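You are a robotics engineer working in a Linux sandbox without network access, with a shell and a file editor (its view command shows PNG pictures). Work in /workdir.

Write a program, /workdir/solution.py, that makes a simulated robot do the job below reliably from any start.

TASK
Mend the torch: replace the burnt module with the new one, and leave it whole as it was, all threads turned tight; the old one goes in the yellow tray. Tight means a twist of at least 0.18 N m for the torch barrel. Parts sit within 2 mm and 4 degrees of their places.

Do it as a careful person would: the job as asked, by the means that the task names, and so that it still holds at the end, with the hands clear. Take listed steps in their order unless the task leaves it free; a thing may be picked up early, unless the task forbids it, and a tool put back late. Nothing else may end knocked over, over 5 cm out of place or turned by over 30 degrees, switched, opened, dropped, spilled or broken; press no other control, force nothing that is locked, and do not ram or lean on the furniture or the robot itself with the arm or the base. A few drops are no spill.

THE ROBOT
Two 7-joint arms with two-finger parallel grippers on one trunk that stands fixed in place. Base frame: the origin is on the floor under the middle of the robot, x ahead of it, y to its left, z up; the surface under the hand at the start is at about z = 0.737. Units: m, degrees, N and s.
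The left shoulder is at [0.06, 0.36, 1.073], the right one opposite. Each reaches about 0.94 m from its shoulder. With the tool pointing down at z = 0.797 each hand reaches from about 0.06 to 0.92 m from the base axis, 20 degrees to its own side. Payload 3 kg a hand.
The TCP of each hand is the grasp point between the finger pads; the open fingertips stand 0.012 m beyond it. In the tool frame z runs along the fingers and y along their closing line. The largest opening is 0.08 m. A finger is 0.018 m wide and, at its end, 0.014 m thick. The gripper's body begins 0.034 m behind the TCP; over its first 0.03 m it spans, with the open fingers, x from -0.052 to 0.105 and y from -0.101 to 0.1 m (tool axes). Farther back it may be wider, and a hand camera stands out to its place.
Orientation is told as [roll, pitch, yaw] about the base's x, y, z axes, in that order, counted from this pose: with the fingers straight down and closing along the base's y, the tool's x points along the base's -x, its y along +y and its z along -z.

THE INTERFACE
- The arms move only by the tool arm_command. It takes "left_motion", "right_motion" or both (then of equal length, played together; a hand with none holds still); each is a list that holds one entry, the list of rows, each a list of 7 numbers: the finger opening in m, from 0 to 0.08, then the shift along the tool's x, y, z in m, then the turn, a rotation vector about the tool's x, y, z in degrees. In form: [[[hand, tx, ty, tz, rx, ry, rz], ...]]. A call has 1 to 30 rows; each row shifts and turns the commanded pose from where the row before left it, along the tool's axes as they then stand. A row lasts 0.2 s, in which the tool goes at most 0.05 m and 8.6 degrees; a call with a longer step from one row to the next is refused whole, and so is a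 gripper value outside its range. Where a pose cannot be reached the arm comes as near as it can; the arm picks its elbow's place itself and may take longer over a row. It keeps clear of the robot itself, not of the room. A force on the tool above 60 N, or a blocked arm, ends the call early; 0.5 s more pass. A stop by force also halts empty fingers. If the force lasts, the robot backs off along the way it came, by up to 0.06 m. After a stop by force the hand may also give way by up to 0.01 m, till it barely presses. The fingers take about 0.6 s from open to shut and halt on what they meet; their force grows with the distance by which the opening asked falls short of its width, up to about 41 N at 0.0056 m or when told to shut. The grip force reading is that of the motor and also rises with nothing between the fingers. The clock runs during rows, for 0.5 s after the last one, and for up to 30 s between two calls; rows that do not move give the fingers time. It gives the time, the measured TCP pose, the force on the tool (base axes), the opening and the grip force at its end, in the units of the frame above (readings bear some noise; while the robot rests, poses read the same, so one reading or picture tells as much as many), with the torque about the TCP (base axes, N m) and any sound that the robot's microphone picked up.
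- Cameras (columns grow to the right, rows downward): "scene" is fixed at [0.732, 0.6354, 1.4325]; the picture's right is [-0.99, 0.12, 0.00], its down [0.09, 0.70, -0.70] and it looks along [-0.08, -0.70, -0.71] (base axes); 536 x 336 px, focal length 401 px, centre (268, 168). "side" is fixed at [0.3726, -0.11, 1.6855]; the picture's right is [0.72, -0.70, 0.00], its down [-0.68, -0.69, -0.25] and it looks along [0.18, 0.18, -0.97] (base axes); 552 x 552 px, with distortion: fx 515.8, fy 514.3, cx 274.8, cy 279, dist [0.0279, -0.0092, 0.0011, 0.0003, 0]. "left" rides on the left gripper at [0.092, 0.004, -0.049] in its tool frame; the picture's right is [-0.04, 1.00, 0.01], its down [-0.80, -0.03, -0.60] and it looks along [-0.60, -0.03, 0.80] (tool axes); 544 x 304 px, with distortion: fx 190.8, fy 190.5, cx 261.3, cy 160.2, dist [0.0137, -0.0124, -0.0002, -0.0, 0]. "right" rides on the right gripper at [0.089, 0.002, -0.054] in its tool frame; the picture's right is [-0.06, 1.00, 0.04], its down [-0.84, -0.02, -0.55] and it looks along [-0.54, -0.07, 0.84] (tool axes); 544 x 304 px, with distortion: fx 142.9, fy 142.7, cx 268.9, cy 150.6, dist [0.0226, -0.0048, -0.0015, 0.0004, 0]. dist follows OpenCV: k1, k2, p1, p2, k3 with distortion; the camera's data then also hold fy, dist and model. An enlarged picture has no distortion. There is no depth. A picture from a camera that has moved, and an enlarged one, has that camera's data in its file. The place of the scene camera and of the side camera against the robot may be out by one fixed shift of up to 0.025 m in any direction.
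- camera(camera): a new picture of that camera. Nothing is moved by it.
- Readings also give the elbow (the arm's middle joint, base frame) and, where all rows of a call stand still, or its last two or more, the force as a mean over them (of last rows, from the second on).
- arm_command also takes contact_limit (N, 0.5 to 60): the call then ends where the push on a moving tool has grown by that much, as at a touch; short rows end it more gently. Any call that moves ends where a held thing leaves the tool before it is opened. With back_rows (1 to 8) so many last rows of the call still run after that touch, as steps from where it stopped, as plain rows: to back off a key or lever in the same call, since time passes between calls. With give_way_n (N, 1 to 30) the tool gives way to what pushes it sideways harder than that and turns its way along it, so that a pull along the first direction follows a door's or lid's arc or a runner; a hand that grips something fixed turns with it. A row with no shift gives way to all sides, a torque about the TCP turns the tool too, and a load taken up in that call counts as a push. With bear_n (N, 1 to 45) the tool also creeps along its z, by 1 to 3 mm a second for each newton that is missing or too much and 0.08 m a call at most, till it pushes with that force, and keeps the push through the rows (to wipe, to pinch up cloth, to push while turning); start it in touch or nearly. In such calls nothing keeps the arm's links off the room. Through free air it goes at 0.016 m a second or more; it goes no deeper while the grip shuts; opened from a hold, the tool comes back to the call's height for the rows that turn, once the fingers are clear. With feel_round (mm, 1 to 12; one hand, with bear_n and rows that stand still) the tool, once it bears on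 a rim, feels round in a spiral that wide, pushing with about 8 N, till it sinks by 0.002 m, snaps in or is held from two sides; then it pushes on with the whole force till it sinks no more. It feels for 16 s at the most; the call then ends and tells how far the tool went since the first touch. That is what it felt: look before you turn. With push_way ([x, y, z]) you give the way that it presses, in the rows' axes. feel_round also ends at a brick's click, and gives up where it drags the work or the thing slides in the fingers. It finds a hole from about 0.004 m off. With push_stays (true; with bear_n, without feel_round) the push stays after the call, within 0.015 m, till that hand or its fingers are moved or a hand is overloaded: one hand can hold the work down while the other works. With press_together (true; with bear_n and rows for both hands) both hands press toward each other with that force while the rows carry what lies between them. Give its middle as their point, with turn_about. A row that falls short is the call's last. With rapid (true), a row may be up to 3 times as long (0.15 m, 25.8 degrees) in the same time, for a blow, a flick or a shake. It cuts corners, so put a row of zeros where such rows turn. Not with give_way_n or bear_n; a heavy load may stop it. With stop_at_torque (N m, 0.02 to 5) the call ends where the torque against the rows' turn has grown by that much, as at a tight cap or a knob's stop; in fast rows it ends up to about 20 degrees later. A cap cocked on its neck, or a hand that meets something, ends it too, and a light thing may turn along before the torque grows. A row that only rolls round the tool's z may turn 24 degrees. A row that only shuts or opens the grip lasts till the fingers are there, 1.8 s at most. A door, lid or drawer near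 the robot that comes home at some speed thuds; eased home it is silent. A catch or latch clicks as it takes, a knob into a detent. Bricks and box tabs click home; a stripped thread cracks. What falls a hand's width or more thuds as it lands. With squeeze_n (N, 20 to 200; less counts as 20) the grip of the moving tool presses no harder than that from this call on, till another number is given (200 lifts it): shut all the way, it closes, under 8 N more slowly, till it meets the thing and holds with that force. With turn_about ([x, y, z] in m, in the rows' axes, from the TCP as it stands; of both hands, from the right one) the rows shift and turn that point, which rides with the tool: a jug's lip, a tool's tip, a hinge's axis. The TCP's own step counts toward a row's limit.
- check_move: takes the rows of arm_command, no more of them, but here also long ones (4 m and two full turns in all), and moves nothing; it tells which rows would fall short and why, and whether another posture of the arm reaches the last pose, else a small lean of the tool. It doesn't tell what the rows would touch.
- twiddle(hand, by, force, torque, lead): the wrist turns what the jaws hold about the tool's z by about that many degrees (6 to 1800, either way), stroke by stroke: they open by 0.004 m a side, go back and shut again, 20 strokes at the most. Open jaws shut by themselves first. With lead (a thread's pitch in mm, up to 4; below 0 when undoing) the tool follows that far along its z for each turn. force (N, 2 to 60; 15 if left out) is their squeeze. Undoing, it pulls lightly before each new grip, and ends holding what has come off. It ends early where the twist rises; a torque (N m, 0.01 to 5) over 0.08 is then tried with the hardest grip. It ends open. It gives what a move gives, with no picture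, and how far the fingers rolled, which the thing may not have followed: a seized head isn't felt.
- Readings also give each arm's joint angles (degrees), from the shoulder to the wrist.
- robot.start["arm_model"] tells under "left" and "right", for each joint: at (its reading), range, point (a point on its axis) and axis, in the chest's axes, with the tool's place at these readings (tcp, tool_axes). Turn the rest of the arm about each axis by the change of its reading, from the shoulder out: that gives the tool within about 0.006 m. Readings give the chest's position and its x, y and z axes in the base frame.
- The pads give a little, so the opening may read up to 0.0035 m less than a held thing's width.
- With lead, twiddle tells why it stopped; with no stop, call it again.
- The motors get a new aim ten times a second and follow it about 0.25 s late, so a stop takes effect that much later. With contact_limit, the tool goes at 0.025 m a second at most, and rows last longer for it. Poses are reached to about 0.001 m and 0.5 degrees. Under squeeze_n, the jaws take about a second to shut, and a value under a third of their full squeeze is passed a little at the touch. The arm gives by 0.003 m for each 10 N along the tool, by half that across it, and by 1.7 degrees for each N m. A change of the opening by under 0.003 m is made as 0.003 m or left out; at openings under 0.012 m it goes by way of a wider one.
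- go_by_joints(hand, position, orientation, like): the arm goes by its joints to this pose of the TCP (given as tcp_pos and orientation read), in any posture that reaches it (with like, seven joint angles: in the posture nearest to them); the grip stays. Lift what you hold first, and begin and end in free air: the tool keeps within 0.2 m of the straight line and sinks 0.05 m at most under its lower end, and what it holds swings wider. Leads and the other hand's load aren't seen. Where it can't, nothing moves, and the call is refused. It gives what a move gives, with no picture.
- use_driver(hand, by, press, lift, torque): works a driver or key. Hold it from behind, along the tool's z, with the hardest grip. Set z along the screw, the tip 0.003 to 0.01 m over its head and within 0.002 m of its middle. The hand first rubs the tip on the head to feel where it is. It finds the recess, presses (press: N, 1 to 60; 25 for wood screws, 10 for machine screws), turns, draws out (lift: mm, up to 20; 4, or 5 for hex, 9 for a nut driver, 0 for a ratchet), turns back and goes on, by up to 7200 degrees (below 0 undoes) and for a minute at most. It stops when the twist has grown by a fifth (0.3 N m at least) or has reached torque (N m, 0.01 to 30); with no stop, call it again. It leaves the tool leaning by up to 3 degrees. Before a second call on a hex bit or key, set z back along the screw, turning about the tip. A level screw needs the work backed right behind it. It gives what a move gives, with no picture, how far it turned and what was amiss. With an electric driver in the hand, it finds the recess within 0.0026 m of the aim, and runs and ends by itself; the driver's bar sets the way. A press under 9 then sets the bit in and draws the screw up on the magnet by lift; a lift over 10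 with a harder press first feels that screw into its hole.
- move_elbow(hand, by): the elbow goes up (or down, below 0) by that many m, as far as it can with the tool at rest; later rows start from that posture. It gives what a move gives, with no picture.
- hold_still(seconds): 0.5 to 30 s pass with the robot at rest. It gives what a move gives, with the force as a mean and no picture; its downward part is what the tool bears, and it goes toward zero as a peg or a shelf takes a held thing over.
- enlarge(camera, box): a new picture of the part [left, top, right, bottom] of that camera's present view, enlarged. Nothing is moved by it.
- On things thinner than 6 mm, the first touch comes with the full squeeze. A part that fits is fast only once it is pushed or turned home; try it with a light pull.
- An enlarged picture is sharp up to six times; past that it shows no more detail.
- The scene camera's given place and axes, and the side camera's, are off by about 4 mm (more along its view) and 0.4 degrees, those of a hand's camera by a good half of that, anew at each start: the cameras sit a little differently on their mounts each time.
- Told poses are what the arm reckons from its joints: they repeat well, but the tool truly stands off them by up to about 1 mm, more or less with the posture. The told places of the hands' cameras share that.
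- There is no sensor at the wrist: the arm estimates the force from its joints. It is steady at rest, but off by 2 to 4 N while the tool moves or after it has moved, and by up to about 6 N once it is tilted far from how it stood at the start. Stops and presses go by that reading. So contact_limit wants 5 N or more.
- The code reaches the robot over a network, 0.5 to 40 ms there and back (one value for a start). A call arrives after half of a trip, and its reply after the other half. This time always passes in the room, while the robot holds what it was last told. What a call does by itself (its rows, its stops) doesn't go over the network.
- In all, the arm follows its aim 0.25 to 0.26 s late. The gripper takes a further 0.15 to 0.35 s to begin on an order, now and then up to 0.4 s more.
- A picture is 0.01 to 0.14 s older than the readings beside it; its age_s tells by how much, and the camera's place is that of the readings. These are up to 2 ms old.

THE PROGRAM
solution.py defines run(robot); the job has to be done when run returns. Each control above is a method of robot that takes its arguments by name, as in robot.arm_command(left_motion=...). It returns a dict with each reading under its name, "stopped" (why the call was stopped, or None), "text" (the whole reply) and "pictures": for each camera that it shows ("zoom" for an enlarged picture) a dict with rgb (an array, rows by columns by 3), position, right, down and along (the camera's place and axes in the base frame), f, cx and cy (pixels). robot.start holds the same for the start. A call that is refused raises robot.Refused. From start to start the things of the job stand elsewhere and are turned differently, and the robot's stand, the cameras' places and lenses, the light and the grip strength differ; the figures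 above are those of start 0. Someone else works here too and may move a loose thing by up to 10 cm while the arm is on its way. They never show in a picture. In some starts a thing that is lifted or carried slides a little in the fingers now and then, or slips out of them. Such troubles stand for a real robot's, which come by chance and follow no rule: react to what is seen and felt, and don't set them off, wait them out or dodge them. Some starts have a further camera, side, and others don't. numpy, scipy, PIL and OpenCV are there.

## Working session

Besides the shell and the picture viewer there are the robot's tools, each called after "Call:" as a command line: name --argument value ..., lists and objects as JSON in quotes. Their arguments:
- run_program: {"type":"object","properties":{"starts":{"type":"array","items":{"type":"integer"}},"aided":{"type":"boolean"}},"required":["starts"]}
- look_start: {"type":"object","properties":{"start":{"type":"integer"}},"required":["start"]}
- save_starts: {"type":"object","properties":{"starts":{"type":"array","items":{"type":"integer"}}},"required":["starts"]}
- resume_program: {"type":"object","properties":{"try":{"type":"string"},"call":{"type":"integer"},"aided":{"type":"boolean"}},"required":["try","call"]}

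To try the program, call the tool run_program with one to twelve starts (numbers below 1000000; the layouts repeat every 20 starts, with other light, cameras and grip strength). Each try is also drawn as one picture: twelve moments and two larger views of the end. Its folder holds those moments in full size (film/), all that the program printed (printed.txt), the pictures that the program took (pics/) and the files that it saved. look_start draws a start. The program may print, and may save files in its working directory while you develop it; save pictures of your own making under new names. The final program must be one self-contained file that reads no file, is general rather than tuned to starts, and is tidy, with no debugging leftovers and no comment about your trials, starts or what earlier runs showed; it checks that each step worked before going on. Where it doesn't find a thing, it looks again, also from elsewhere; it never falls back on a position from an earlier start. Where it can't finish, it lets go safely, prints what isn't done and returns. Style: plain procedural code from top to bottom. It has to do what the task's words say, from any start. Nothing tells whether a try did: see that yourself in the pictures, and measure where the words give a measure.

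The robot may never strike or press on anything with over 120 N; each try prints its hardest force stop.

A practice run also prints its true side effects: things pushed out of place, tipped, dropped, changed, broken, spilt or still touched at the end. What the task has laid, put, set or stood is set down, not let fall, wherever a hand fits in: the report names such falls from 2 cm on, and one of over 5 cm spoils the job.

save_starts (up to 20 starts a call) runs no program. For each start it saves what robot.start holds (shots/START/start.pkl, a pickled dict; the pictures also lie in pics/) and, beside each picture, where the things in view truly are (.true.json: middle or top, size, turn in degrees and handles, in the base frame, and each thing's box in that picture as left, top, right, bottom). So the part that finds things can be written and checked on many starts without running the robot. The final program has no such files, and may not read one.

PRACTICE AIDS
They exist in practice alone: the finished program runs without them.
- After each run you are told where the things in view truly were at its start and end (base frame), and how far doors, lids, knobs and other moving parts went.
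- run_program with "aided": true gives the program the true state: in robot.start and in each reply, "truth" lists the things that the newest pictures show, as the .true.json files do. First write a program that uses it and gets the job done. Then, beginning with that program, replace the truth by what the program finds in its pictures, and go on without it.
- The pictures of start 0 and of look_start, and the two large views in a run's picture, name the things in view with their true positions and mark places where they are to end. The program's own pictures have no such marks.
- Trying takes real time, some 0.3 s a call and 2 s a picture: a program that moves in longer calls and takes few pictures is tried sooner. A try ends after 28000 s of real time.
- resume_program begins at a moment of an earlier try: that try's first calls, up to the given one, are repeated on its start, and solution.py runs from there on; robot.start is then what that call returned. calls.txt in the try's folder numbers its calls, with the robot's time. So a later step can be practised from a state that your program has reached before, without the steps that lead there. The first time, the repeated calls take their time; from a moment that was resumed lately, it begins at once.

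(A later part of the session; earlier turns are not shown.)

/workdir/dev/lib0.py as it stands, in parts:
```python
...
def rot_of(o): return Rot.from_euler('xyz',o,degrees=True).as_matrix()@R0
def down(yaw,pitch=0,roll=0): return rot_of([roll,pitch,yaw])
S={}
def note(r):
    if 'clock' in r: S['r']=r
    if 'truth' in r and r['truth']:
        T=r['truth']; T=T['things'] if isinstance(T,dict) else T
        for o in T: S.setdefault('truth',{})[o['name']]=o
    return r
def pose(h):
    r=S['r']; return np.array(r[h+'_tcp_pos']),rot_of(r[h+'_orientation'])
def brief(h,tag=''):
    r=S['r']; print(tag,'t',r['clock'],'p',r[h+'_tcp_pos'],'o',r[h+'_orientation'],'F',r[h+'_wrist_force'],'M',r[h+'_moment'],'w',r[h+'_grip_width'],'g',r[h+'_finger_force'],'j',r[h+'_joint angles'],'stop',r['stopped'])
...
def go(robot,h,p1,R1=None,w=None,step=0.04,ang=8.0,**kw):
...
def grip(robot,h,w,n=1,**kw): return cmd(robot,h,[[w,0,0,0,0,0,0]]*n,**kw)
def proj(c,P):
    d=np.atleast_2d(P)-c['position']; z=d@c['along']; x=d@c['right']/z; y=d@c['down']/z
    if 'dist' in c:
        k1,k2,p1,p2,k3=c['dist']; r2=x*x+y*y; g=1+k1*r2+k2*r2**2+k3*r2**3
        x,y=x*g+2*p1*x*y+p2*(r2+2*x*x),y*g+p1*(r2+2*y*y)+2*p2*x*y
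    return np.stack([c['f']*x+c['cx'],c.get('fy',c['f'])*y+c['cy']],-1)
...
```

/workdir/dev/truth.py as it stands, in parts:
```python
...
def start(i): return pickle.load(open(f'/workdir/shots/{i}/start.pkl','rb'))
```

View /workdir/dev/m.png

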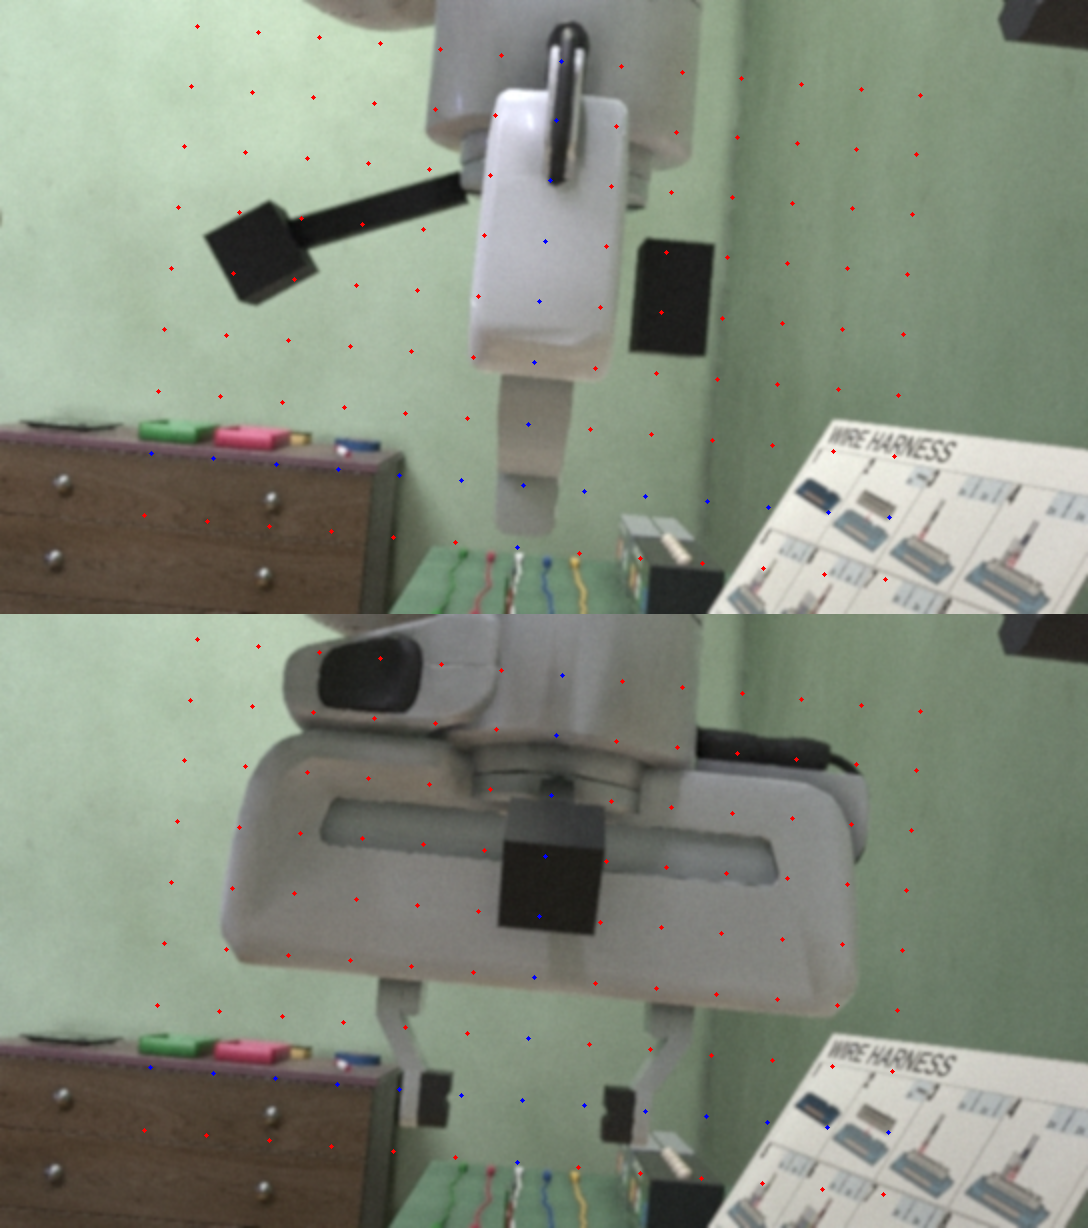

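```bash
cd /workdir && cat >> dev/lib0.py <<'E'
def mount(robot,h):
    c=robot.start['pictures'][h]; p=np.array(robot.start[h+'_tcp_pos']); R=rot_of(robot.start[h+'_orientation'])
    m={k:v for k,v in c.items() if k!='rgb'}; m['position']=R.T@(c['position']-p)
    for k in('right','down','along'): m[k]=R.T@c[k]
    return m
def cam_now(robot,h):
    if 'm'+h not in S: S['m'+h]=mount(robot,h)
    c=dict(S['m'+h]); p,R=pose(h); c['position']=p+R@c['position']
    for k in('right','down','along'): c[k]=R@c[k]
    return c
def keep(name,c,h):
    c=dict(c); c['pose']=pose(h); c['hand']=h; c['truth']=dict(S['truth']); c['width']=S['r'][h+'_grip_width']; c['joints']=S['r'][h+'_joint angles']
    pickle.dump(c,open(name+'.pkl','wb'))
def wide(robot,h,name):
    c=note(robot.camera(camera=h))['pictures'][h]; keep(name,c,h); return c
def close(robot,h,P,rad,name):
    c=cam_now(robot,h)
    u,v=proj(c,P)[0]; r=max(26,rad*c['f']/((np.array(P)-c['position'])@c['along']))
    box=[int(max(0,u-r)),int(max(0,v-r)),int(min(544,u+r)),int(min(304,v+r))]
    z=note(robot.enlarge(camera=h,box=box))['pictures']['zoom']; keep(name,z,h); return z
E
cat dev/lib0.py - > solution.py <<'E'
def run(robot):
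    note(robot.start); h='left'
    p,_=pose('right'); go(robot,'right',[p[0],p[1],max(p[2],1.08)]); go(robot,'right',[0.36,-0.56,1.12],down(-20))
    p,_=pose(h); go(robot,h,[p[0],p[1],max(p[2],1.08)])
    for k,(x,y,z,yaw,pitch) in enumerate([(0.60,0.24,1.10,0,25),(0.42,0.20,1.08,-15,10),(0.42,-0.12,1.08,0,10),(0.60,-0.10,1.10,0,25)]):
        go(robot,h,[x,y,z],down(yaw,pitch)); wide(robot,h,f's{k}')
        e=np.linalg.norm(pose(h)[0]-[x,y,z])
        if e>0.003: brief(h,'short')
        T=S['truth']; b=np.array(T['torch barrel']['centre']); m=np.array(T['new module']['centre'])
        close(robot,h,b,0.07,f'sb{k}'); close(robot,h,m,0.04,f'sm{k}')
    top=T['torch barrel']['foot_top_z'][1]
    for k,(yaw,dz) in enumerate([(0,0.13),(60,0.04),(-20,0.04),(-100,0.04)]):
        go(robot,h,[b[0],b[1],top+dz],down(yaw)); close(robot,h,b+[0,0,.01],0.055,f'c{k}'); wide(robot,h,f'cw{k}')
    go(robot,h,[b[0],b[1],top+0.04],down(0))
    go(robot,h,[b[0],b[1],top-0.016],down(0),step=0.02); close(robot,h,b+[0,0,.01],0.055,'g0')
    grip(robot,h,0,squeeze_n=20); close(robot,h,b+[0,0,.01],0.055,'g1')
    print(S['r'][h+'_grip_width'],S['r'][h+'_finger_force'], 'module moved',np.round(np.array(S['truth']['new module']['centre'])-m,3))
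    grip(robot,h,0.08)
E
```

```text
(no output)
```

Call:
run_program --starts '[0,1,2,4,7,8,9,12,14,15,17,19]' --aided true

```text
start 0: the program ran to its end; ended at 33 s after 37 calls; force stops 0; side effects: the hand isn't clear of hl reflector; picture: runs/008_start0/film.png
truly, at the start (base frame, m): new module middle [0.529, -0.153, 0.751], turned -42.0 degrees; torch reflector middle [0.627, 0.13, 0.817], turned -88.0 degrees; torch lens middle [0.627, 0.13, 0.835], turned -88.0 degrees; torch barrel middle [0.627, 0.13, 0.814], turned 71.0 degrees; yellow tray top [0.636, -0.053, 0.741], turned -92.0 degrees; tumbler middle [0.553, 0.271, 0.783], turned 91.0 degrees; wire middle [0.536, 0.52, 0.829], turned to 0.0 degrees (shut 0.0, open 80.0); wire middle [0.537, 0.52, 0.805], turned to -0.0 degrees (shut 0.0, open 80.0); wire middle [0.535, 0.548, 0.829], turned to 0.0 degrees (shut 0.0, open 80.0); red lock peg middle [0.539, 0.492, 0.758], turned -88.0 degrees; tea jar middle [0.652, 0.528, 0.788], turned -178.0 degrees; wire middle [0.536, 0.548, 0.805], turned to -0.0 degrees (shut 0.0, open 80.0); wire middle [0.534, 0.576, 0.829], turned to 0.0 degrees (shut 0.0, open 80.0); thick yellow wire middle [0.538, 0.52, 0.767], turned -88.0 degrees; wire middle [0.535, 0.576, 0.805], turned to -0.0 degrees (shut 0.0, open 80.0); thick grey wire middle [0.537, 0.548, 0.767], turned -88.0 degrees
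truly, at the end (base frame, m): new module middle [0.529, -0.153, 0.751], turned -42.0 degrees; torch reflector middle [0.627, 0.13, 0.817], turned -88.0 degrees; torch lens middle [0.627, 0.13, 0.835], turned -88.0 degrees; torch barrel middle [0.627, 0.13, 0.814], turned 71.0 degrees; yellow tray top [0.636, -0.053, 0.741], turned -92.0 degrees; torch case middle [0.627, 0.13, 0.767], turned -88.0 degrees; tumbler middle [0.553, 0.271, 0.783], turned 91.0 degrees; yellow tray middle [0.636, -0.053, 0.749], turned -92.0 degrees; leaflet middle [0.844, 0.179, 0.869], turned -86.0 degrees; red lock peg middle [0.539, 0.492, 0.758], turned -88.0 degrees; flat brown box lid flap middle [0.63, -0.257, 0.738], turned to 0.0 degrees (shut 90.0, open 0.0); tea jar middle [0.652, 0.528, 0.788], turned -178.0 degrees; flat brown box left side middle [0.522, -0.556, 0.738], turned to 0.0 degrees (shut 90.0, open 0.0); flat brown box left back ear middle [0.519, -0.453, 0.738], turned to 0.0 degrees (shut 90.0, open 0.0); flat brown box left front ear middle [0.526, -0.661, 0.738], turned to -0.0 degrees (shut 90.0, open 0.0)
truly, parts that move: wire turns from 0 (shut) to 80 (open) degrees: 0 at the start, 0 to 0 on the way, 0 at the end; wire turns from 0 (shut) to 80 (open) degrees: -0 at the start, -0 to -0 on the way, -0 at the end; wire turns from 0 (shut) to 80 (open) degrees: 0 at the start, 0 to 0 on the way, 0 at the end; wire turns from 0 (shut) to 80 (open) degrees: -0 at the start, -0 to -0 on the way, -0 at the end; wire turns from 0 (shut) to 80 (open) degrees: 0 at the start, 0 to 0 on the way, 0 at the end; wire turns from 0 (shut) to 80 (open) degrees: -0 at the start, -0 to -0 on the way, -0 at the end; wire turns from 0 (shut) to 80 (open) degrees: 0 at the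 start, 0 to 0 on the way, 0 at the end; flat brown box left side turns from 90 (shut) to 0 (open) degrees: 0 at the start, 0 to 0 on the way, 0 at the end
short t 11.9 p [0.4181, -0.1183, 1.0818] o [0.0, 10.1, -0.5] F [-0.6, -0.2, 0.2] M [0.01, 0.03, 0.11] w 0.08 g 0.0 j [25.6, 13.2, 27.6, 100.5, 2.0, 73.9, 51.9] stop None
short t 14.7 p [0.5837, -0.1011, 1.0969] o [-0.2, 23.7, 0.2] F [0.0, 0.3, 0.4] M [0.17, -0.06, 0.14] w 0.08 g 0.1 j [29.8, 56.1, 22.0, 28.4, -1.4, 114.5, 45.1] stop None
0.0573 20.2 module moved [0. 0. 0.]

start 1: the program ran to its end; ended at 30 s after 37 calls; force stops 0; side effects: the hand isn't clear of hl barrel; picture: runs/008_start1/film.png
truly, at the start (base frame, m): new module middle [0.495, -0.078, 0.753], turned -49.0 degrees; torch reflector middle [0.436, 0.067, 0.818], turned -92.0 degrees; torch lens middle [0.436, 0.067, 0.836], turned -92.0 degrees; torch barrel middle [0.436, 0.067, 0.814], turned -92.0 degrees; yellow tray top [0.331, 0.05, 0.743], turned 180.0 degrees; wire middle [0.38, 0.463, 0.83], turned to -0.0 degrees (shut 0.0, open 80.0); wire middle [0.379, 0.463, 0.806], turned to -0.0 degrees (shut 0.0, open 80.0); wire middle [0.381, 0.491, 0.83], turned to -0.0 degrees (shut 0.0, open 80.0); red lock peg middle [0.376, 0.435, 0.76], turned -92.0 degrees; wire middle [0.38, 0.491, 0.806], turned to -0.0 degrees (shut 0.0, open 80.0); torch case middle [0.436, 0.067, 0.769], turned -92.0 degrees; wire middle [0.382, 0.519, 0.83], turned to -0.0 degrees (shut 0.0, open 80.0); thick yellow wire middle [0.378, 0.463, 0.769], turned -92.0 degrees; wire middle [0.381, 0.519, 0.806], turned to -0.0 degrees (shut 0.0, open 80.0); thick grey wire middle [0.379, 0.491, 0.769], turned -92.0 degrees;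 wire middle [0.383, 0.547, 0.83], turned to -0.0 degrees (shut 0.0, open 80.0)
truly, at the end (base frame, m): new module middle [0.495, -0.078, 0.753], turned -49.0 degrees; torch reflector middle [0.436, 0.067, 0.818], turned -92.0 degrees; torch lens middle [0.436, 0.067, 0.836], turned -92.0 degrees; torch barrel middle [0.436, 0.067, 0.814], turned -92.0 degrees; yellow tray top [0.331, 0.05, 0.743], turned 180.0 degrees; torch case middle [0.436, 0.067, 0.769], turned -92.0 degrees; yellow tray middle [0.331, 0.05, 0.751], turned 180.0 degrees; leaflet middle [0.644, -0.001, 0.872], turned -93.0 degrees; red lock peg middle [0.376, 0.435, 0.76], turned -92.0 degrees; flat brown box middle [0.399, -0.614, 0.741], turned -2.0 degrees; flat brown box back wall middle [0.403, -0.51, 0.741], turned to -0.0 degrees (shut 90.0, open 0.0); flat brown box left back ear middle [0.286, -0.506, 0.741], turned to 0.0 degrees (shut 90.0, open 0.0); flat brown box left side middle [0.281, -0.609, 0.741], turned to 0.0 degrees (shut 90.0, open 0.0); flat brown box lid flap middle [0.411, -0.319, 0.741], turned to 0.0 degrees (shut 90.0, open 0.0); wire middle [0.38, 0.463, 0.83], turned to -0.0 degrees (shut 0.0, open 80.0); thick yellow wire middle [0.378, 0.463, 0.769], turned -92.0 degrees
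truly, parts that move: wire turns from 0 (shut) to 80 (open) degrees: -0 at the start, -0 to -0 on the way, -0 at the end; wire turns from 0 (shut) to 80 (open) degrees: -0 at the start, -0 to -0 on the way, -0 at the end; wire turns from 0 (shut) to 80 (open) degrees: -0 at the start, -0 to -0 on the way, -0 at the end; wire turns from 0 (shut) to 80 (open) degrees: -0 at the start, -0 to -0 on the way, -0 at the end; wire turns from 0 (shut) to 80 (open) degrees: -0 at the start, -0 to -0 on the way, -0 at the end; wire turns from 0 (shut) to 80 (open) degrees: -0 at the start, -0 to -0 on the way, -0 at the end; wire turns from 0 (shut) to 80 (open) degrees: -0 at the start, -0 to -0 on the way, -0 at the end; flat brown box back wall turns from 90 (shut) to 0 (open) degrees: -0 at the start, -0 to -0 on the way, -0 at the end
short t 12.5 p [0.5834, -0.1015, 1.0975] o [-0.2, 23.6, -0.2] F [-0.9, 0.0, 0.1] M [0.13, -0.21, -0.1] w 0.08 g 0.1 j [30.2, 57.1, 22.5, 26.4, -2.2, 115.5, 44.9] stop None
0.0566 19.7 module moved [0. 0. 0.]

start 2: the program ran to its end; ended at 30 s after 37 calls; force stops 0; side effects: the hand isn't clear of hl barrel; picture: runs/008_start2/film.png
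truly, at the start (base frame, m): new module middle [0.462, -0.194, 0.749], turned -83.0 degrees; torch reflector middle [0.555, 0.093, 0.815], turned -96.0 degrees; torch lens middle [0.555, 0.093, 0.832], turned -96.0 degrees; torch barrel middle [0.555, 0.093, 0.81], turned -96.0 degrees; burnt module middle [0.555, 0.093, 0.795], turned -96.0 degrees; yellow tray top [0.433, 0.061, 0.738], turned -137.0 degrees; plastic cup middle [0.637, 0.3, 0.8], turned 115.0 degrees; tea jar middle [0.495, 0.294, 0.785], turned 145.0 degrees; wire middle [0.52, 0.496, 0.817], turned to 0.0 degrees (shut 0.0, open 80.0); wire middle [0.522, 0.521, 0.817], turned to 0.0 degrees (shut 0.0, open 80.0); wire middle [0.525, 0.547, 0.817], turned to 0.0 degrees (shut 0.0, open 80.0); red lock peg middle [0.519, 0.471, 0.754], turned -96.0 degrees; torch case middle [0.555, 0.093, 0.765], turned -96.0 degrees; thick yellow wire middle [0.521, 0.496, 0.762], turned -96.0 degrees; flat brown box lid flap middle [0.505, -0.29, 0.736], turned to 0.0 degrees (shut 90.0, open 0.0); wire middle [0.528, 0.572, 0.817], turned to 0.0 degrees (shut 0.0, open 80.0)
truly, at the end (base frame, m): new module middle [0.462, -0.194, 0.749], turned -83.0 degrees; torch reflector middle [0.555, 0.093, 0.815], turned -96.0 degrees; torch lens middle [0.555, 0.093, 0.832], turned -96.0 degrees; torch barrel middle [0.555, 0.093, 0.81], turned -96.0 degrees; burnt module middle [0.555, 0.093, 0.795], turned -96.0 degrees; yellow tray top [0.433, 0.061, 0.738], turned -137.0 degrees; torch case middle [0.555, 0.093, 0.765], turned -96.0 degrees; yellow tray middle [0.433, 0.061, 0.745], turned -137.0 degrees; tea jar middle [0.495, 0.294, 0.785], turned 145.0 degrees; plastic cup middle [0.637, 0.3, 0.8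], turned 115.0 degrees; leaflet middle [0.758, -0.054, 0.867], turned -86.0 degrees; flat brown box left side middle [0.357, -0.571, 0.736], turned to 0.0 degrees (shut 90.0, open 0.0); tumbler middle [0.886, 0.282, 0.78], turned 114.0 degrees; flat brown box left back ear middle [0.368, -0.469, 0.736], turned to 0.0 degrees (shut 90.0, open 0.0); flat brown box lid flap middle [0.505, -0.29, 0.736], turned to 0.0 degrees (shut 90.0, open 0.0); flat brown box middle [0.474, -0.584, 0.736], turned -6.0 degrees
truly, parts that move: wire turns from 0 (shut) to 80 (open) degrees: 0 at the start, 0 to 0 on the way, 0 at the end; wire turns from 0 (shut) to 80 (open) degrees: 0 at the start, 0 to 0 on the way, 0 at the end; wire turns from 0 (shut) to 80 (open) degrees: 0 at the start, 0 to 0 on the way, 0 at the end; flat brown box lid flap turns from 90 (shut) to 0 (open) degrees: 0 at the start, 0 to 0 on the way, 0 at the end; wire turns from 0 (shut) to 80 (open) degrees: 0 at the start, 0 to 0 on the way, 0 at the end; flat brown box left side turns from 90 (shut) to 0 (open) degrees: 0 at the start, 0 to 0 on the way, 0 at the end; flat brown box left back ear turns from 90 (shut) to 0 (open) degrees: 0 at the start, 0 to 0 on the way, 0 at the end; flat brown box left front ear turns from 90 (shut) to 0 (open) degrees: -0 at the start, -0 to -0 on the way, -0 at the end
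short t 12.0 p [0.5842, -0.1004, 1.0985] o [-0.2, 23.5, 0.0] F [1.5, -0.5, -0.7] M [-0.01, 0.11, -0.11] w 0.0799 g 0.1 j [30.0, 56.4, 22.1, 27.5, -1.9, 115.0, 44.9] stop None
0.0571 19.4 module moved [0. 0. 0.]

start 4: the program ran to its end; ended at 30 s after 37 calls; force stops 0; side effects: the hand isn't clear of hl barrel; picture: runs/008_start4/film.png
truly, at the start (base frame, m): new module middle [0.39, -0.236, 0.744], turned -28.0 degrees; torch reflector middle [0.463, 0.007, 0.804], turned -97.0 degrees; torch lens middle [0.463, 0.007, 0.819], turned -97.0 degrees; torch barrel middle [0.463, 0.007, 0.8], turned -97.0 degrees; yellow tray top [0.354, -0.073, 0.735], turned 146.0 degrees; leaflet middle [0.636, -0.039, 0.863], turned -96.0 degrees; tea jar middle [0.736, -0.394, 0.781], turned -27.0 degrees; flat brown box right lid wing middle [0.506, -0.479, 0.732], turned to 0.0 degrees (shut 90.0, open 0.0); torch case middle [0.463, 0.007, 0.758], turned -97.0 degrees; flat brown box lid flap middle [0.408, -0.376, 0.732], turned to 0.0 degrees (shut 90.0, open 0.0); tumbler middle [0.562, 0.355, 0.777], turned -140.0 degrees; flat brown box lid middle [0.398, -0.469, 0.732], turned to 0.0 degrees (shut 90.0, open 0.0); wire middle [0.437, 0.406, 0.821], turned to -0.0 degrees (shut 0.0, open 80.0); flat brown box right back ear middle [0.503, -0.581, 0.732], turned to 0.0 degrees (shut 90.0, open 0.0); wire middle [0.436, 0.406, 0.798], turned to 0.0 degrees (shut 0.0, open 80.0); wire middle [0.44, 0.434, 0.821], turned to -0.0 degrees (shut 0.0, open 80.0)
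truly, at the end (base frame, m): new module middle [0.39, -0.236, 0.744], turned -28.0 degrees; torch reflector middle [0.463, 0.007, 0.804], turned -97.0 degrees; torch lens middle [0.463, 0.007, 0.819], turned -97.0 degrees; torch barrel middle [0.463, 0.007, 0.8], turned -97.0 degrees; yellow tray top [0.354, -0.073, 0.735], turned 146.0 degrees; torch case middle [0.463, 0.007, 0.758], turned -97.0 degrees; yellow tray middle [0.354, -0.073, 0.742], turned 146.0 degrees; leaflet middle [0.636, -0.039, 0.863], turned -96.0 degrees; tumbler middle [0.562, 0.355, 0.777], turned -140.0 degrees; red lock peg middle [0.431, 0.379, 0.752], turned -97.0 degrees; flat brown box back wall middle [0.386, -0.566, 0.732], turned to -0.0 degrees (shut 90.0, open 0.0); flat brown box lid flap middle [0.408, -0.376, 0.732], turned to 0.0 degrees (shut 90.0, open 0.0); flat brown box left back ear middle [0.269, -0.553, 0.732], turned to 0.0 degrees (shut 90.0, open 0.0); flat brown box lid middle [0.398, -0.469, 0.732], turned to 0.0 degrees (shut 90.0, open 0.0); wire middle [0.437, 0.406, 0.821], turned to -0.0 degrees (shut 0.0, open 80.0); flat brown box middle [0.374, -0.669, 0.732], turned -7.0 degrees
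truly, parts that move: flat brown box right lid wing turns from 90 (shut) to 0 (open) degrees: 0 at the start, 0 to 0 on the way, 0 at the end; flat brown box lid flap turns from 90 (shut) to 0 (open) degrees: 0 at the start, 0 to 0 on the way, 0 at the end; flat brown box lid turns from 90 (shut) to 0 (open) degrees: 0 at the start, 0 to 0 on the way, 0 at the end; wire turns from 0 (shut) to 80 (open) degrees: -0 at the start, -0 to -0 on the way, -0 at the end; flat brown box right back ear turns from 90 (shut) to 0 (open) degrees: 0 at the start, 0 to 0 on the way, 0 at the end; wire turns from 0 (shut) to 80 (open) degrees: 0 at the start, 0 to 0 on the way, 0 at the end; wire turns from 0 (shut) to 80 (open) degrees: -0 at the start, -0 to -0 on the way, -0 at the end; flat brown box back wall turns from 90 (shut) to 0 (open) degrees: -0 at the start, -0 to -0 on the way, -0 at the end
short t 11.6 p [0.5845, -0.1001, 1.0967] o [-0.4, 23.8, -0.2] F [1.5, 0.8, 0.7] M [-0.02, -0.01, 0.1] w 0.0801 g 0.0 j [31.0, 56.5, 18.3, 27.0, 1.4, 115.2, 44.0] stop None
0.0519 13.4 module moved [0. 0. 0.]

start 7: the program ran to its end; ended at 29 s after 37 calls; force stops 0; side effects: the hand isn't clear of hl barrel; picture: runs/008_start7/film.png
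truly, at the start (base frame, m): new module middle [0.644, -0.107, 0.762], turned 35.0 degrees; torch reflector middle [0.684, 0.092, 0.829], turned -97.0 degrees; torch lens middle [0.684, 0.091, 0.847], turned -97.0 degrees; torch barrel middle [0.684, 0.091, 0.824], turned -97.0 degrees; burnt module middle [0.684, 0.092, 0.809], turned -97.0 degrees; yellow tray top [0.554, -0.093, 0.751], turned 86.0 degrees; tumbler middle [0.558, 0.177, 0.793], turned 6.0 degrees; wire middle [0.652, 0.491, 0.838], turned to 0.0 degrees (shut 0.0, open 80.0); wire middle [0.655, 0.519, 0.838], turned to 0.0 degrees (shut 0.0, open 80.0); red lock peg middle [0.652, 0.463, 0.768], turned -97.0 degrees; yellow tray middle [0.554, -0.093, 0.758], turned 86.0 degrees; torch case middle [0.684, 0.091, 0.778], turned -97.0 degrees; flat brown box lid flap middle [0.629, -0.292, 0.748], turned to 0.0 degrees (shut 90.0, open 0.0); thick yellow wire middle [0.654, 0.491, 0.777], turned -97.0 degrees; wire middle [0.659, 0.546, 0.838], turned to 0.0 degrees (shut 0.0, open 80.0); flat brown box left lid wing middle [0.511, -0.369, 0.748], turned to 0.0 degrees (shut 90.0, open 0.0)
truly, at the end (base frame, m): new module middle [0.644, -0.107, 0.762], turned 35.0 degrees; torch reflector middle [0.684, 0.091, 0.829], turned -97.0 degrees; torch lens middle [0.684, 0.091, 0.847], turned -97.0 degrees; torch barrel middle [0.684, 0.091, 0.824], turned -97.0 degrees; burnt module middle [0.684, 0.091, 0.809], turned -97.0 degrees; yellow tray top [0.554, -0.093, 0.751], turned 86.0 degrees; torch case middle [0.684, 0.091, 0.778], turned -97.0 degrees; tumbler middle [0.558, 0.177, 0.793], turned 6.0 degrees; leaflet middle [0.851, 0.03, 0.879], turned -91.0 degrees; yellow tray middle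 [0.554, -0.093, 0.758], turned 86.0 degrees; flat brown box left side middle [0.478, -0.571, 0.748], turned to 0.0 degrees (shut 90.0, open 0.0); flat brown box lid flap middle [0.629, -0.292, 0.748], turned to 0.0 degrees (shut 90.0, open 0.0); flat brown box left front ear middle [0.466, -0.676, 0.748], turned to -0.0 degrees (shut 90.0, open 0.0); flat brown box left back ear middle [0.49, -0.469, 0.748], turned to 0.0 degrees (shut 90.0, open 0.0); flat brown box middle [0.595, -0.584, 0.748], turned -7.0 degrees; flat brown box left lid wing middle [0.511, -0.369, 0.748], turned to 0.0 degrees (shut 90.0, open 0.0)
truly, parts that move: wire turns from 0 (shut) to 80 (open) degrees: 0 at the start, 0 to 0 on the way, 0 at the end; wire turns from 0 (shut) to 80 (open) degrees: 0 at the start, 0 to 0 on the way, 0 at the end; flat brown box lid flap turns from 90 (shut) to 0 (open) degrees: 0 at the start, 0 to 0 on the way, 0 at the end; wire turns from 0 (shut) to 80 (open) degrees: 0 at the start, 0 to 0 on the way, 0 at the end; flat brown box left lid wing turns from 90 (shut) to 0 (open) degrees: 0 at the start, 0 to 0 on the way, 0 at the end; wire turns from 0 (shut) to 80 (open) degrees: 0 at the start, 0 to 0 on the way, 0 at the end; flat brown box left side turns from 90 (shut) to 0 (open) degrees: 0 at the start, 0 to 0 on the way, 0 at the end; flat brown box left front ear turns from 90 (shut) to 0 (open) degrees: -0 at the start, -0 to -0 on the way, -0 at the end
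short t 11.9 p [0.5841, -0.1011, 1.0984] o [-0.5, 23.5, -0.2] F [-1.5, -0.6, 0.6] M [0.19, -0.18, -0.12] w 0.08 g 0.0 j [30.0, 56.1, 21.4, 28.2, -1.1, 114.5, 44.6] stop None
0.0583 18.9 module moved [0. 0. 0.]

start 8: the program ran to its end; ended at 30 s after 37 calls; force stops 0; side effects: the hand isn't clear of hl barrel; picture: runs/008_start8/film.png
truly, at the start (base frame, m): new module middle [0.431, -0.017, 0.76], turned 180.0 degrees; torch reflector middle [0.442, 0.073, 0.823], turned -89.0 degrees; torch lens middle [0.442, 0.073, 0.84], turned -89.0 degrees; torch barrel middle [0.442, 0.073, 0.819], turned -89.0 degrees; burnt module middle [0.442, 0.073, 0.804], turned -89.0 degrees; yellow tray top [0.327, -0.071, 0.751], turned -44.0 degrees; tumbler middle [0.612, -0.284, 0.793], turned -13.0 degrees; flat brown box lid flap middle [0.438, -0.314, 0.748], turned to 0.0 degrees (shut 90.0, open 0.0); wire middle [0.365, 0.464, 0.839], turned to -0.0 degrees (shut 0.0, open 80.0); yellow tray middle [0.327, -0.071, 0.757], turned -44.0 degrees; leaflet middle [0.709, 0.042, 0.879], turned -92.0 degrees; flat brown box right lid wing middle [0.547, -0.404, 0.748], turned to 0.0 degrees (shut 90.0, open 0.0); wire middle [0.365, 0.493, 0.839], turned to -0.0 degrees (shut 0.0, open 80.0); flat brown box lid middle [0.439, -0.408, 0.748], turned to 0.0 degrees (shut 90.0, open 0.0); torch case middle [0.442, 0.073, 0.776], turned -89.0 degrees; wire middle [0.364, 0.493, 0.815], turned to -0.0 degrees (shut 0.0, open 80.0)
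truly, at the end (base frame, m): new module middle [0.431, -0.017, 0.76], turned 180.0 degrees; torch reflector middle [0.442, 0.073, 0.823], turned -89.0 degrees; torch lens middle [0.442, 0.073, 0.84], turned -89.0 degrees; torch barrel middle [0.442, 0.073, 0.819], turned -89.0 degrees; burnt module middle [0.442, 0.073, 0.804], turned -89.0 degrees; yellow tray top [0.327, -0.071, 0.751], turned -44.0 degrees; torch case middle [0.442, 0.073, 0.776], turned -89.0 degrees; yellow tray middle [0.327, -0.071, 0.757], turned -44.0 degrees; leaflet middle [0.709, 0.042, 0.879], turned -92.0 degrees; red lock peg middle [0.363, 0.436, 0.768], turned -89.0 degrees; flat brown box left side middle [0.323, -0.611, 0.748], turned to 0.0 degrees (shut 90.0, open 0.0); flat brown box left back ear middle [0.322, -0.508, 0.748], turned to 0.0 degrees (shut 90.0, open 0.0); flat brown box middle [0.441, -0.609, 0.748], turned 1.0 degrees; flat brown box back wall middle [0.44, -0.506, 0.748], turned to -0.0 degrees (shut 90.0, open 0.0); flat brown box lid flap middle [0.438, -0.314, 0.748], turned to 0.0 degrees (shut 90.0, open 0.0); tumbler middle [0.612, -0.284, 0.793], turned -13.0 degrees
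truly, parts that move: flat brown box lid flap turns from 90 (shut) to 0 (open) degrees: 0 at the start, 0 to 0 on the way, 0 at the end; wire turns from 0 (shut) to 80 (open) degrees: -0 at the start, -0 to -0 on the way, -0 at the end; flat brown box right lid wing turns from 90 (shut) to 0 (open) degrees: 0 at the start, 0 to 0 on the way, 0 at the end; wire turns from 0 (shut) to 80 (open) degrees: -0 at the start, -0 to -0 on the way, -0 at the end; flat brown box lid turns from 90 (shut) to 0 (open) degrees: 0 at the start, 0 to 0 on the way, 0 at the end; wire turns from 0 (shut) to 80 (open) degrees: -0 at the start, -0 to -0 on the way, -0 at the end; wire turns from 0 (shut) to 80 (open) degrees: -0 at the start, -0 to -0 on the way, -0 at the end; flat brown box left side turns from 90 (shut) to 0 (open) degrees: 0 at the start, 0 to 0 on the way, 0 at the end
short t 10.8 p [0.4195, -0.1206, 1.0839] o [-0.4, 10.1, -0.1] F [-0.4, 0.5, -1.3] M [0.02, 0.09, 0.04] w 0.08 g 0.0 j [24.6, 13.7, 28.9, 99.8, 1.8, 73.9, 52.5] stop None
short t 12.7 p [0.5834, -0.1006, 1.0985] o [-0.2, 23.5, -0.2] F [0.8, 0.6, 0.3] M [-0.12, -0.05, 0.12] w 0.08 g 0.1 j [29.4, 55.5, 22.9, 29.5, -2.2, 114.1, 44.9] stop None
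0.0545 19.3 module moved [0. 0. 0.]

start 9: the program ran to its end; ended at 31 s after 37 calls; force stops 0; side effects: the hand isn't clear of hl barrel; picture: runs/008_start9/film.png
truly, at the start (base frame, m): new module middle [0.493, 0.013, 0.746], turned -25.0 degrees; torch reflector middle [0.583, 0.087, 0.814], turned -85.0 degrees; torch lens middle [0.583, 0.087, 0.832], turned -85.0 degrees; torch barrel middle [0.583, 0.087, 0.811], turned 176.0 degrees; burnt module middle [0.583, 0.087, 0.794], turned -85.0 degrees; yellow tray top [0.565, -0.095, 0.735], turned 48.0 degrees; wire middle [0.476, 0.502, 0.814], turned to -0.0 degrees (shut 0.0, open 80.0); red lock peg middle [0.478, 0.452, 0.75], turned -85.0 degrees; wire middle [0.474, 0.527, 0.814], turned to -0.0 degrees (shut 0.0, open 80.0); tumbler middle [0.732, -0.24, 0.777], turned -34.0 degrees; thick yellow wire middle [0.477, 0.477, 0.758], turned -85.0 degrees; flat brown box lid flap middle [0.605, -0.299, 0.733], turned to 0.0 degrees (shut 90.0, open 0.0); wire middle [0.472, 0.553, 0.814], turned to -0.0 degrees (shut 0.0, open 80.0); thick grey wire middle [0.475, 0.502, 0.758], turned -85.0 degrees; flat brown box lid middle [0.613, -0.392, 0.733], turned to 0.0 degrees (shut 90.0, open 0.0); thick orange wire middle [0.473, 0.527, 0.758], turned -85.0 degrees
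truly, at the end (base frame, m): new module middle [0.493, 0.013, 0.746], turned -25.0 degrees; torch reflector middle [0.583, 0.087, 0.814], turned -85.0 degrees; torch lens middle [0.583, 0.087, 0.832], turned -85.0 degrees; torch barrel middle [0.583, 0.087, 0.811], turned 176.0 degrees; burnt module middle [0.583, 0.087, 0.794], turned -85.0 degrees; yellow tray top [0.565, -0.095, 0.735], turned 48.0 degrees; torch case middle [0.583, 0.087, 0.763], turned -85.0 degrees; leaflet middle [0.788, 0.124, 0.864], turned -93.0 degrees; yellow tray middle [0.565, -0.095, 0.743], turned 48.0 degrees; tumbler middle [0.732, -0.24, 0.777], turned -34.0 degrees; red lock peg middle [0.478, 0.452, 0.75], turned -85.0 degrees; flat brown box lid flap middle [0.605, -0.299, 0.733], turned to 0.0 degrees (shut 90.0, open 0.0); thick yellow wire middle [0.477, 0.477, 0.758], turned -85.0 degrees; flat brown box left back ear middle [0.504, -0.5, 0.733], turned to 0.0 degrees (shut 90.0, open 0.0); flat brown box left side middle [0.512, -0.603, 0.733], turned to 0.0 degrees (shut 90.0, open 0.0); thick grey wire middle [0.475, 0.502, 0.758], turned -85.0 degrees
truly, parts that move: wire turns from 0 (shut) to 80 (open) degrees: -0 at the start, -0 to -0 on the way, -0 at the end; wire turns from 0 (shut) to 80 (open) degrees: -0 at the start, -0 to -0 on the way, -0 at the end; flat brown box lid flap turns from 90 (shut) to 0 (open) degrees: 0 at the start, 0 to 0 on the way, 0 at the end; wire turns from 0 (shut) to 80 (open) degrees: -0 at the start, -0 to -0 on the way, -0 at the end; flat brown box lid turns from 90 (shut) to 0 (open) degrees: 0 at the start, 0 to 0 on the way, 0 at the end; wire turns from 0 (shut) to 80 (open) degrees: -0 at the start, -0 to -0 on the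 way, -0 at the end; flat brown box left back ear turns from 90 (shut) to 0 (open) degrees: 0 at the start, 0 to 0 on the way, 0 at the end; flat brown box left side turns from 90 (shut) to 0 (open) degrees: 0 at the start, 0 to 0 on the way, 0 at the end
short t 13.8 p [0.5814, -0.103, 1.0981] o [0.3, 23.4, 0.1] F [1.7, 0.9, -0.7] M [-0.16, 0.28, -0.18] w 0.08 g 0.2 j [29.9, 57.1, 24.5, 26.7, -4.2, 115.5, 45.6] stop None
0.0592 19.2 module moved [0. 0. 0.]

start 12: the program ran to its end; ended at 31 s after 37 calls; force stops 0; side effects: the hand isn't clear of hl barrel; picture: runs/008_start12/film.png
truly, at the start (base frame, m): new module middle [0.288, 0.059, 0.745], turned 120.0 degrees; torch reflector middle [0.445, 0.007, 0.805], turned -90.0 degrees; torch lens middle [0.445, 0.007, 0.821], turned -90.0 degrees; torch barrel middle [0.445, 0.007, 0.801], turned -90.0 degrees; yellow tray top [0.492, -0.102, 0.736], turned -175.0 degrees; green tea tin middle [0.746, 0.379, 0.787], turned 143.0 degrees; leaflet middle [0.675, -0.016, 0.865], turned -93.0 degrees; torch case middle [0.445, 0.007, 0.76], turned -90.0 degrees; yellow tray middle [0.492, -0.102, 0.744], turned -175.0 degrees; red lock peg middle [0.369, 0.373, 0.753], turned -90.0 degrees; thick yellow wire middle [0.369, 0.401, 0.762], turned -90.0 degrees; flat brown box right lid wing middle [0.545, -0.47, 0.734], turned to 0.0 degrees (shut 90.0, open 0.0); flat brown box lid flap middle [0.436, -0.38, 0.734], turned to 0.0 degrees (shut 90.0, open 0.0); thick grey wire middle [0.369, 0.428, 0.762], turned -90.0 degrees; thick orange wire middle [0.369, 0.456, 0.762], turned -90.0 degrees; thick black wire middle [0.369, 0.483, 0.762], turned -90.0 degrees
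truly, at the end (base frame, m): new module middle [0.288, 0.059, 0.745], turned 120.0 degrees; torch reflector middle [0.445, 0.007, 0.805], turned -90.0 degrees; torch lens middle [0.445, 0.007, 0.821], turned -90.0 degrees; torch barrel middle [0.445, 0.007, 0.801], turned -90.0 degrees; yellow tray top [0.492, -0.102, 0.736], turned -175.0 degrees; torch case middle [0.445, 0.007, 0.76], turned -90.0 degrees; yellow tray middle [0.492, -0.102, 0.744], turned -175.0 degrees; leaflet middle [0.675, -0.016, 0.865], turned -93.0 degrees; red lock peg middle [0.369, 0.373, 0.753], turned -90.0 degrees; flat brown box left back ear middle [0.319, -0.572, 0.734], turned to 0.0 degrees (shut 90.0, open 0.0); flat brown box lid flap middle [0.436, -0.38, 0.734], turned to 0.0 degrees (shut 90.0, open 0.0); flat brown box back wall middle [0.437, -0.571, 0.734], turned to -0.0 degrees (shut 90.0, open 0.0); flat brown box left lid wing middle [0.328, -0.471, 0.734], turned to 0.0 degrees (shut 90.0, open 0.0); thick yellow wire middle [0.369, 0.401, 0.762], turned -90.0 degrees; flat brown box lid middle [0.436, -0.473, 0.734], turned to 0.0 degrees (shut 90.0, open 0.0); flat brown box left side middle [0.319, -0.675, 0.734], turned to 0.0 degrees (shut 90.0, open 0.0)
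truly, parts that move: flat brown box right lid wing turns from 90 (shut) to 0 (open) degrees: 0 at the start, 0 to 0 on the way, 0 at the end; flat brown box lid flap turns from 90 (shut) to 0 (open) degrees: 0 at the start, 0 to 0 on the way, 0 at the end; flat brown box left back ear turns from 90 (shut) to 0 (open) degrees: 0 at the start, 0 to 0 on the way, 0 at the end; flat brown box back wall turns from 90 (shut) to 0 (open) degrees: -0 at the start, -0 to -0 on the way, -0 at the end; flat brown box left lid wing turns from 90 (shut) to 0 (open) degrees: 0 at the start, 0 to 0 on the way, 0 at the end; flat brown box lid turns from 90 (shut) to 0 (open) degrees: 0 at the start, 0 to 0 on the way, 0 at the end; flat brown box left side turns from 90 (shut) to 0 (open) degrees: 0 at the start, 0 to 0 on the way, 0 at the end; flat brown box right back ear turns from 90 (shut) to 0 (open) degrees: 0 at the start, 0 to 0 on the way, 0 at the end
short t 13.0 p [0.5827, -0.1013, 1.098] o [-0.2, 23.6, -0.3] F [-0.1, -0.7, 0.0] M [0.16, 0.06, 0.11] w 0.08 g 0.0 j [29.9, 56.4, 22.5, 27.7, -2.1, 115.1, 44.7] stop None
0.0523 18.5 module moved [0. 0. 0.]

start 14: the program ran to its end; ended at 35 s after 37 calls; force stops 0; side effects: the hand isn't clear of hl barrel; picture: runs/008_start14/film.png
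truly, at the start (base frame, m): new module middle [0.552, -0.092, 0.746], turned -45.0 degrees; torch reflector middle [0.534, 0.093, 0.807], turned -87.0 degrees; torch lens middle [0.534, 0.093, 0.823], turned -87.0 degrees; torch barrel middle [0.534, 0.093, 0.803], turned -87.0 degrees; yellow tray top [0.48, -0.084, 0.737], turned 83.0 degrees; green tea tin middle [0.556, 0.253, 0.788], turned -172.0 degrees; wire middle [0.445, 0.48, 0.828], turned to -0.0 degrees (shut 0.0, open 80.0); wire middle [0.444, 0.48, 0.803], turned to -0.0 degrees (shut 0.0, open 80.0); wire middle [0.443, 0.509, 0.828], turned to -0.0 degrees (shut 0.0, open 80.0); wire middle [0.443, 0.509, 0.803], turned to -0.0 degrees (shut 0.0, open 80.0); red lock peg middle [0.443, 0.451, 0.755], turned -87.0 degrees; wire middle [0.442, 0.539, 0.828], turned to -0.0 degrees (shut 0.0, open 80.0); thick yellow wire middle [0.443, 0.48, 0.765], turned -87.0 degrees; wire middle [0.441, 0.539, 0.803], turned to -0.0 degrees (shut 0.0, open 80.0); thick grey wire middle [0.442, 0.509, 0.765], turned -87.0 degrees; wire middle [0.441, 0.568, 0.828], turned to -0.0 degrees (shut 0.0, open 80.0)
truly, at the end (base frame, m): new module middle [0.552, -0.092, 0.746], turned -45.0 degrees; torch reflector middle [0.534, 0.093, 0.807], turned -87.0 degrees; torch lens middle [0.534, 0.093, 0.823], turned -87.0 degrees; torch barrel middle [0.534, 0.093, 0.803], turned -87.0 degrees; yellow tray top [0.48, -0.084, 0.737], turned 83.0 degrees; torch case middle [0.534, 0.093, 0.761], turned -87.0 degrees; green tea tin middle [0.556, 0.253, 0.788], turned -172.0 degrees; yellow tray middle [0.48, -0.084, 0.744], turned 83.0 degrees; leaflet middle [0.794, -0.009, 0.866], turned -83.0 degrees; red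 lock peg middle [0.443, 0.451, 0.755], turned -87.0 degrees; tea jar middle [0.819, 0.332, 0.784], turned 35.0 degrees; flat brown box left side middle [0.436, -0.594, 0.735], turned to 0.0 degrees (shut 90.0, open 0.0); flat brown box lid flap middle [0.541, -0.294, 0.735], turned to 0.0 degrees (shut 90.0, open 0.0); flat brown box left back ear middle [0.432, -0.492, 0.735], turned to 0.0 degrees (shut 90.0, open 0.0); flat brown box left front ear middle [0.441, -0.699, 0.735], turned to -0.0 degrees (shut 90.0, open 0.0); flat brown box left lid wing middle [0.437, -0.39, 0.735], turned to 0.0 degrees (shut 90.0, open 0.0)
truly, parts that move: wire turns from 0 (shut) to 80 (open) degrees: -0 at the start, -0 to -0 on the way, -0 at the end; wire turns from 0 (shut) to 80 (open) degrees: -0 at the start, -0 to -0 on the way, -0 at the end; wire turns from 0 (shut) to 80 (open) degrees: -0 at the start, -0 to -0 on the way, -0 at the end; wire turns from 0 (shut) to 80 (open) degrees: -0 at the start, -0 to -0 on the way, -0 at the end; wire turns from 0 (shut) to 80 (open) degrees: -0 at the start, -0 to -0 on the way, -0 at the end; wire turns from 0 (shut) to 80 (open) degrees: -0 at the start, -0 to -0 on the way, -0 at the end; wire turns from 0 (shut) to 80 (open) degrees: -0 at the start, -0 to -0 on the way, -0 at the end; flat brown box left side turns from 90 (shut) to 0 (open) degrees: 0 at the start, 0 to 0 on the way, 0 at the end
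short t 14.9 p [0.5821, -0.1018, 1.0971] o [-0.1, 23.7, -0.2] F [-0.2, 0.2, -0.2] M [-0.11, 0.0, 0.01] w 0.08 g 0.1 j [30.0, 55.8, 21.7, 28.9, -1.3, 114.5, 44.8] stop None
0.0527 16.9 module moved [0. 0. 0.]

start 15: the program ran to its end; ended at 34 s after 37 calls; force stops 0; side effects: the hand isn't clear of hl barrel; picture: runs/008_start15/film.png
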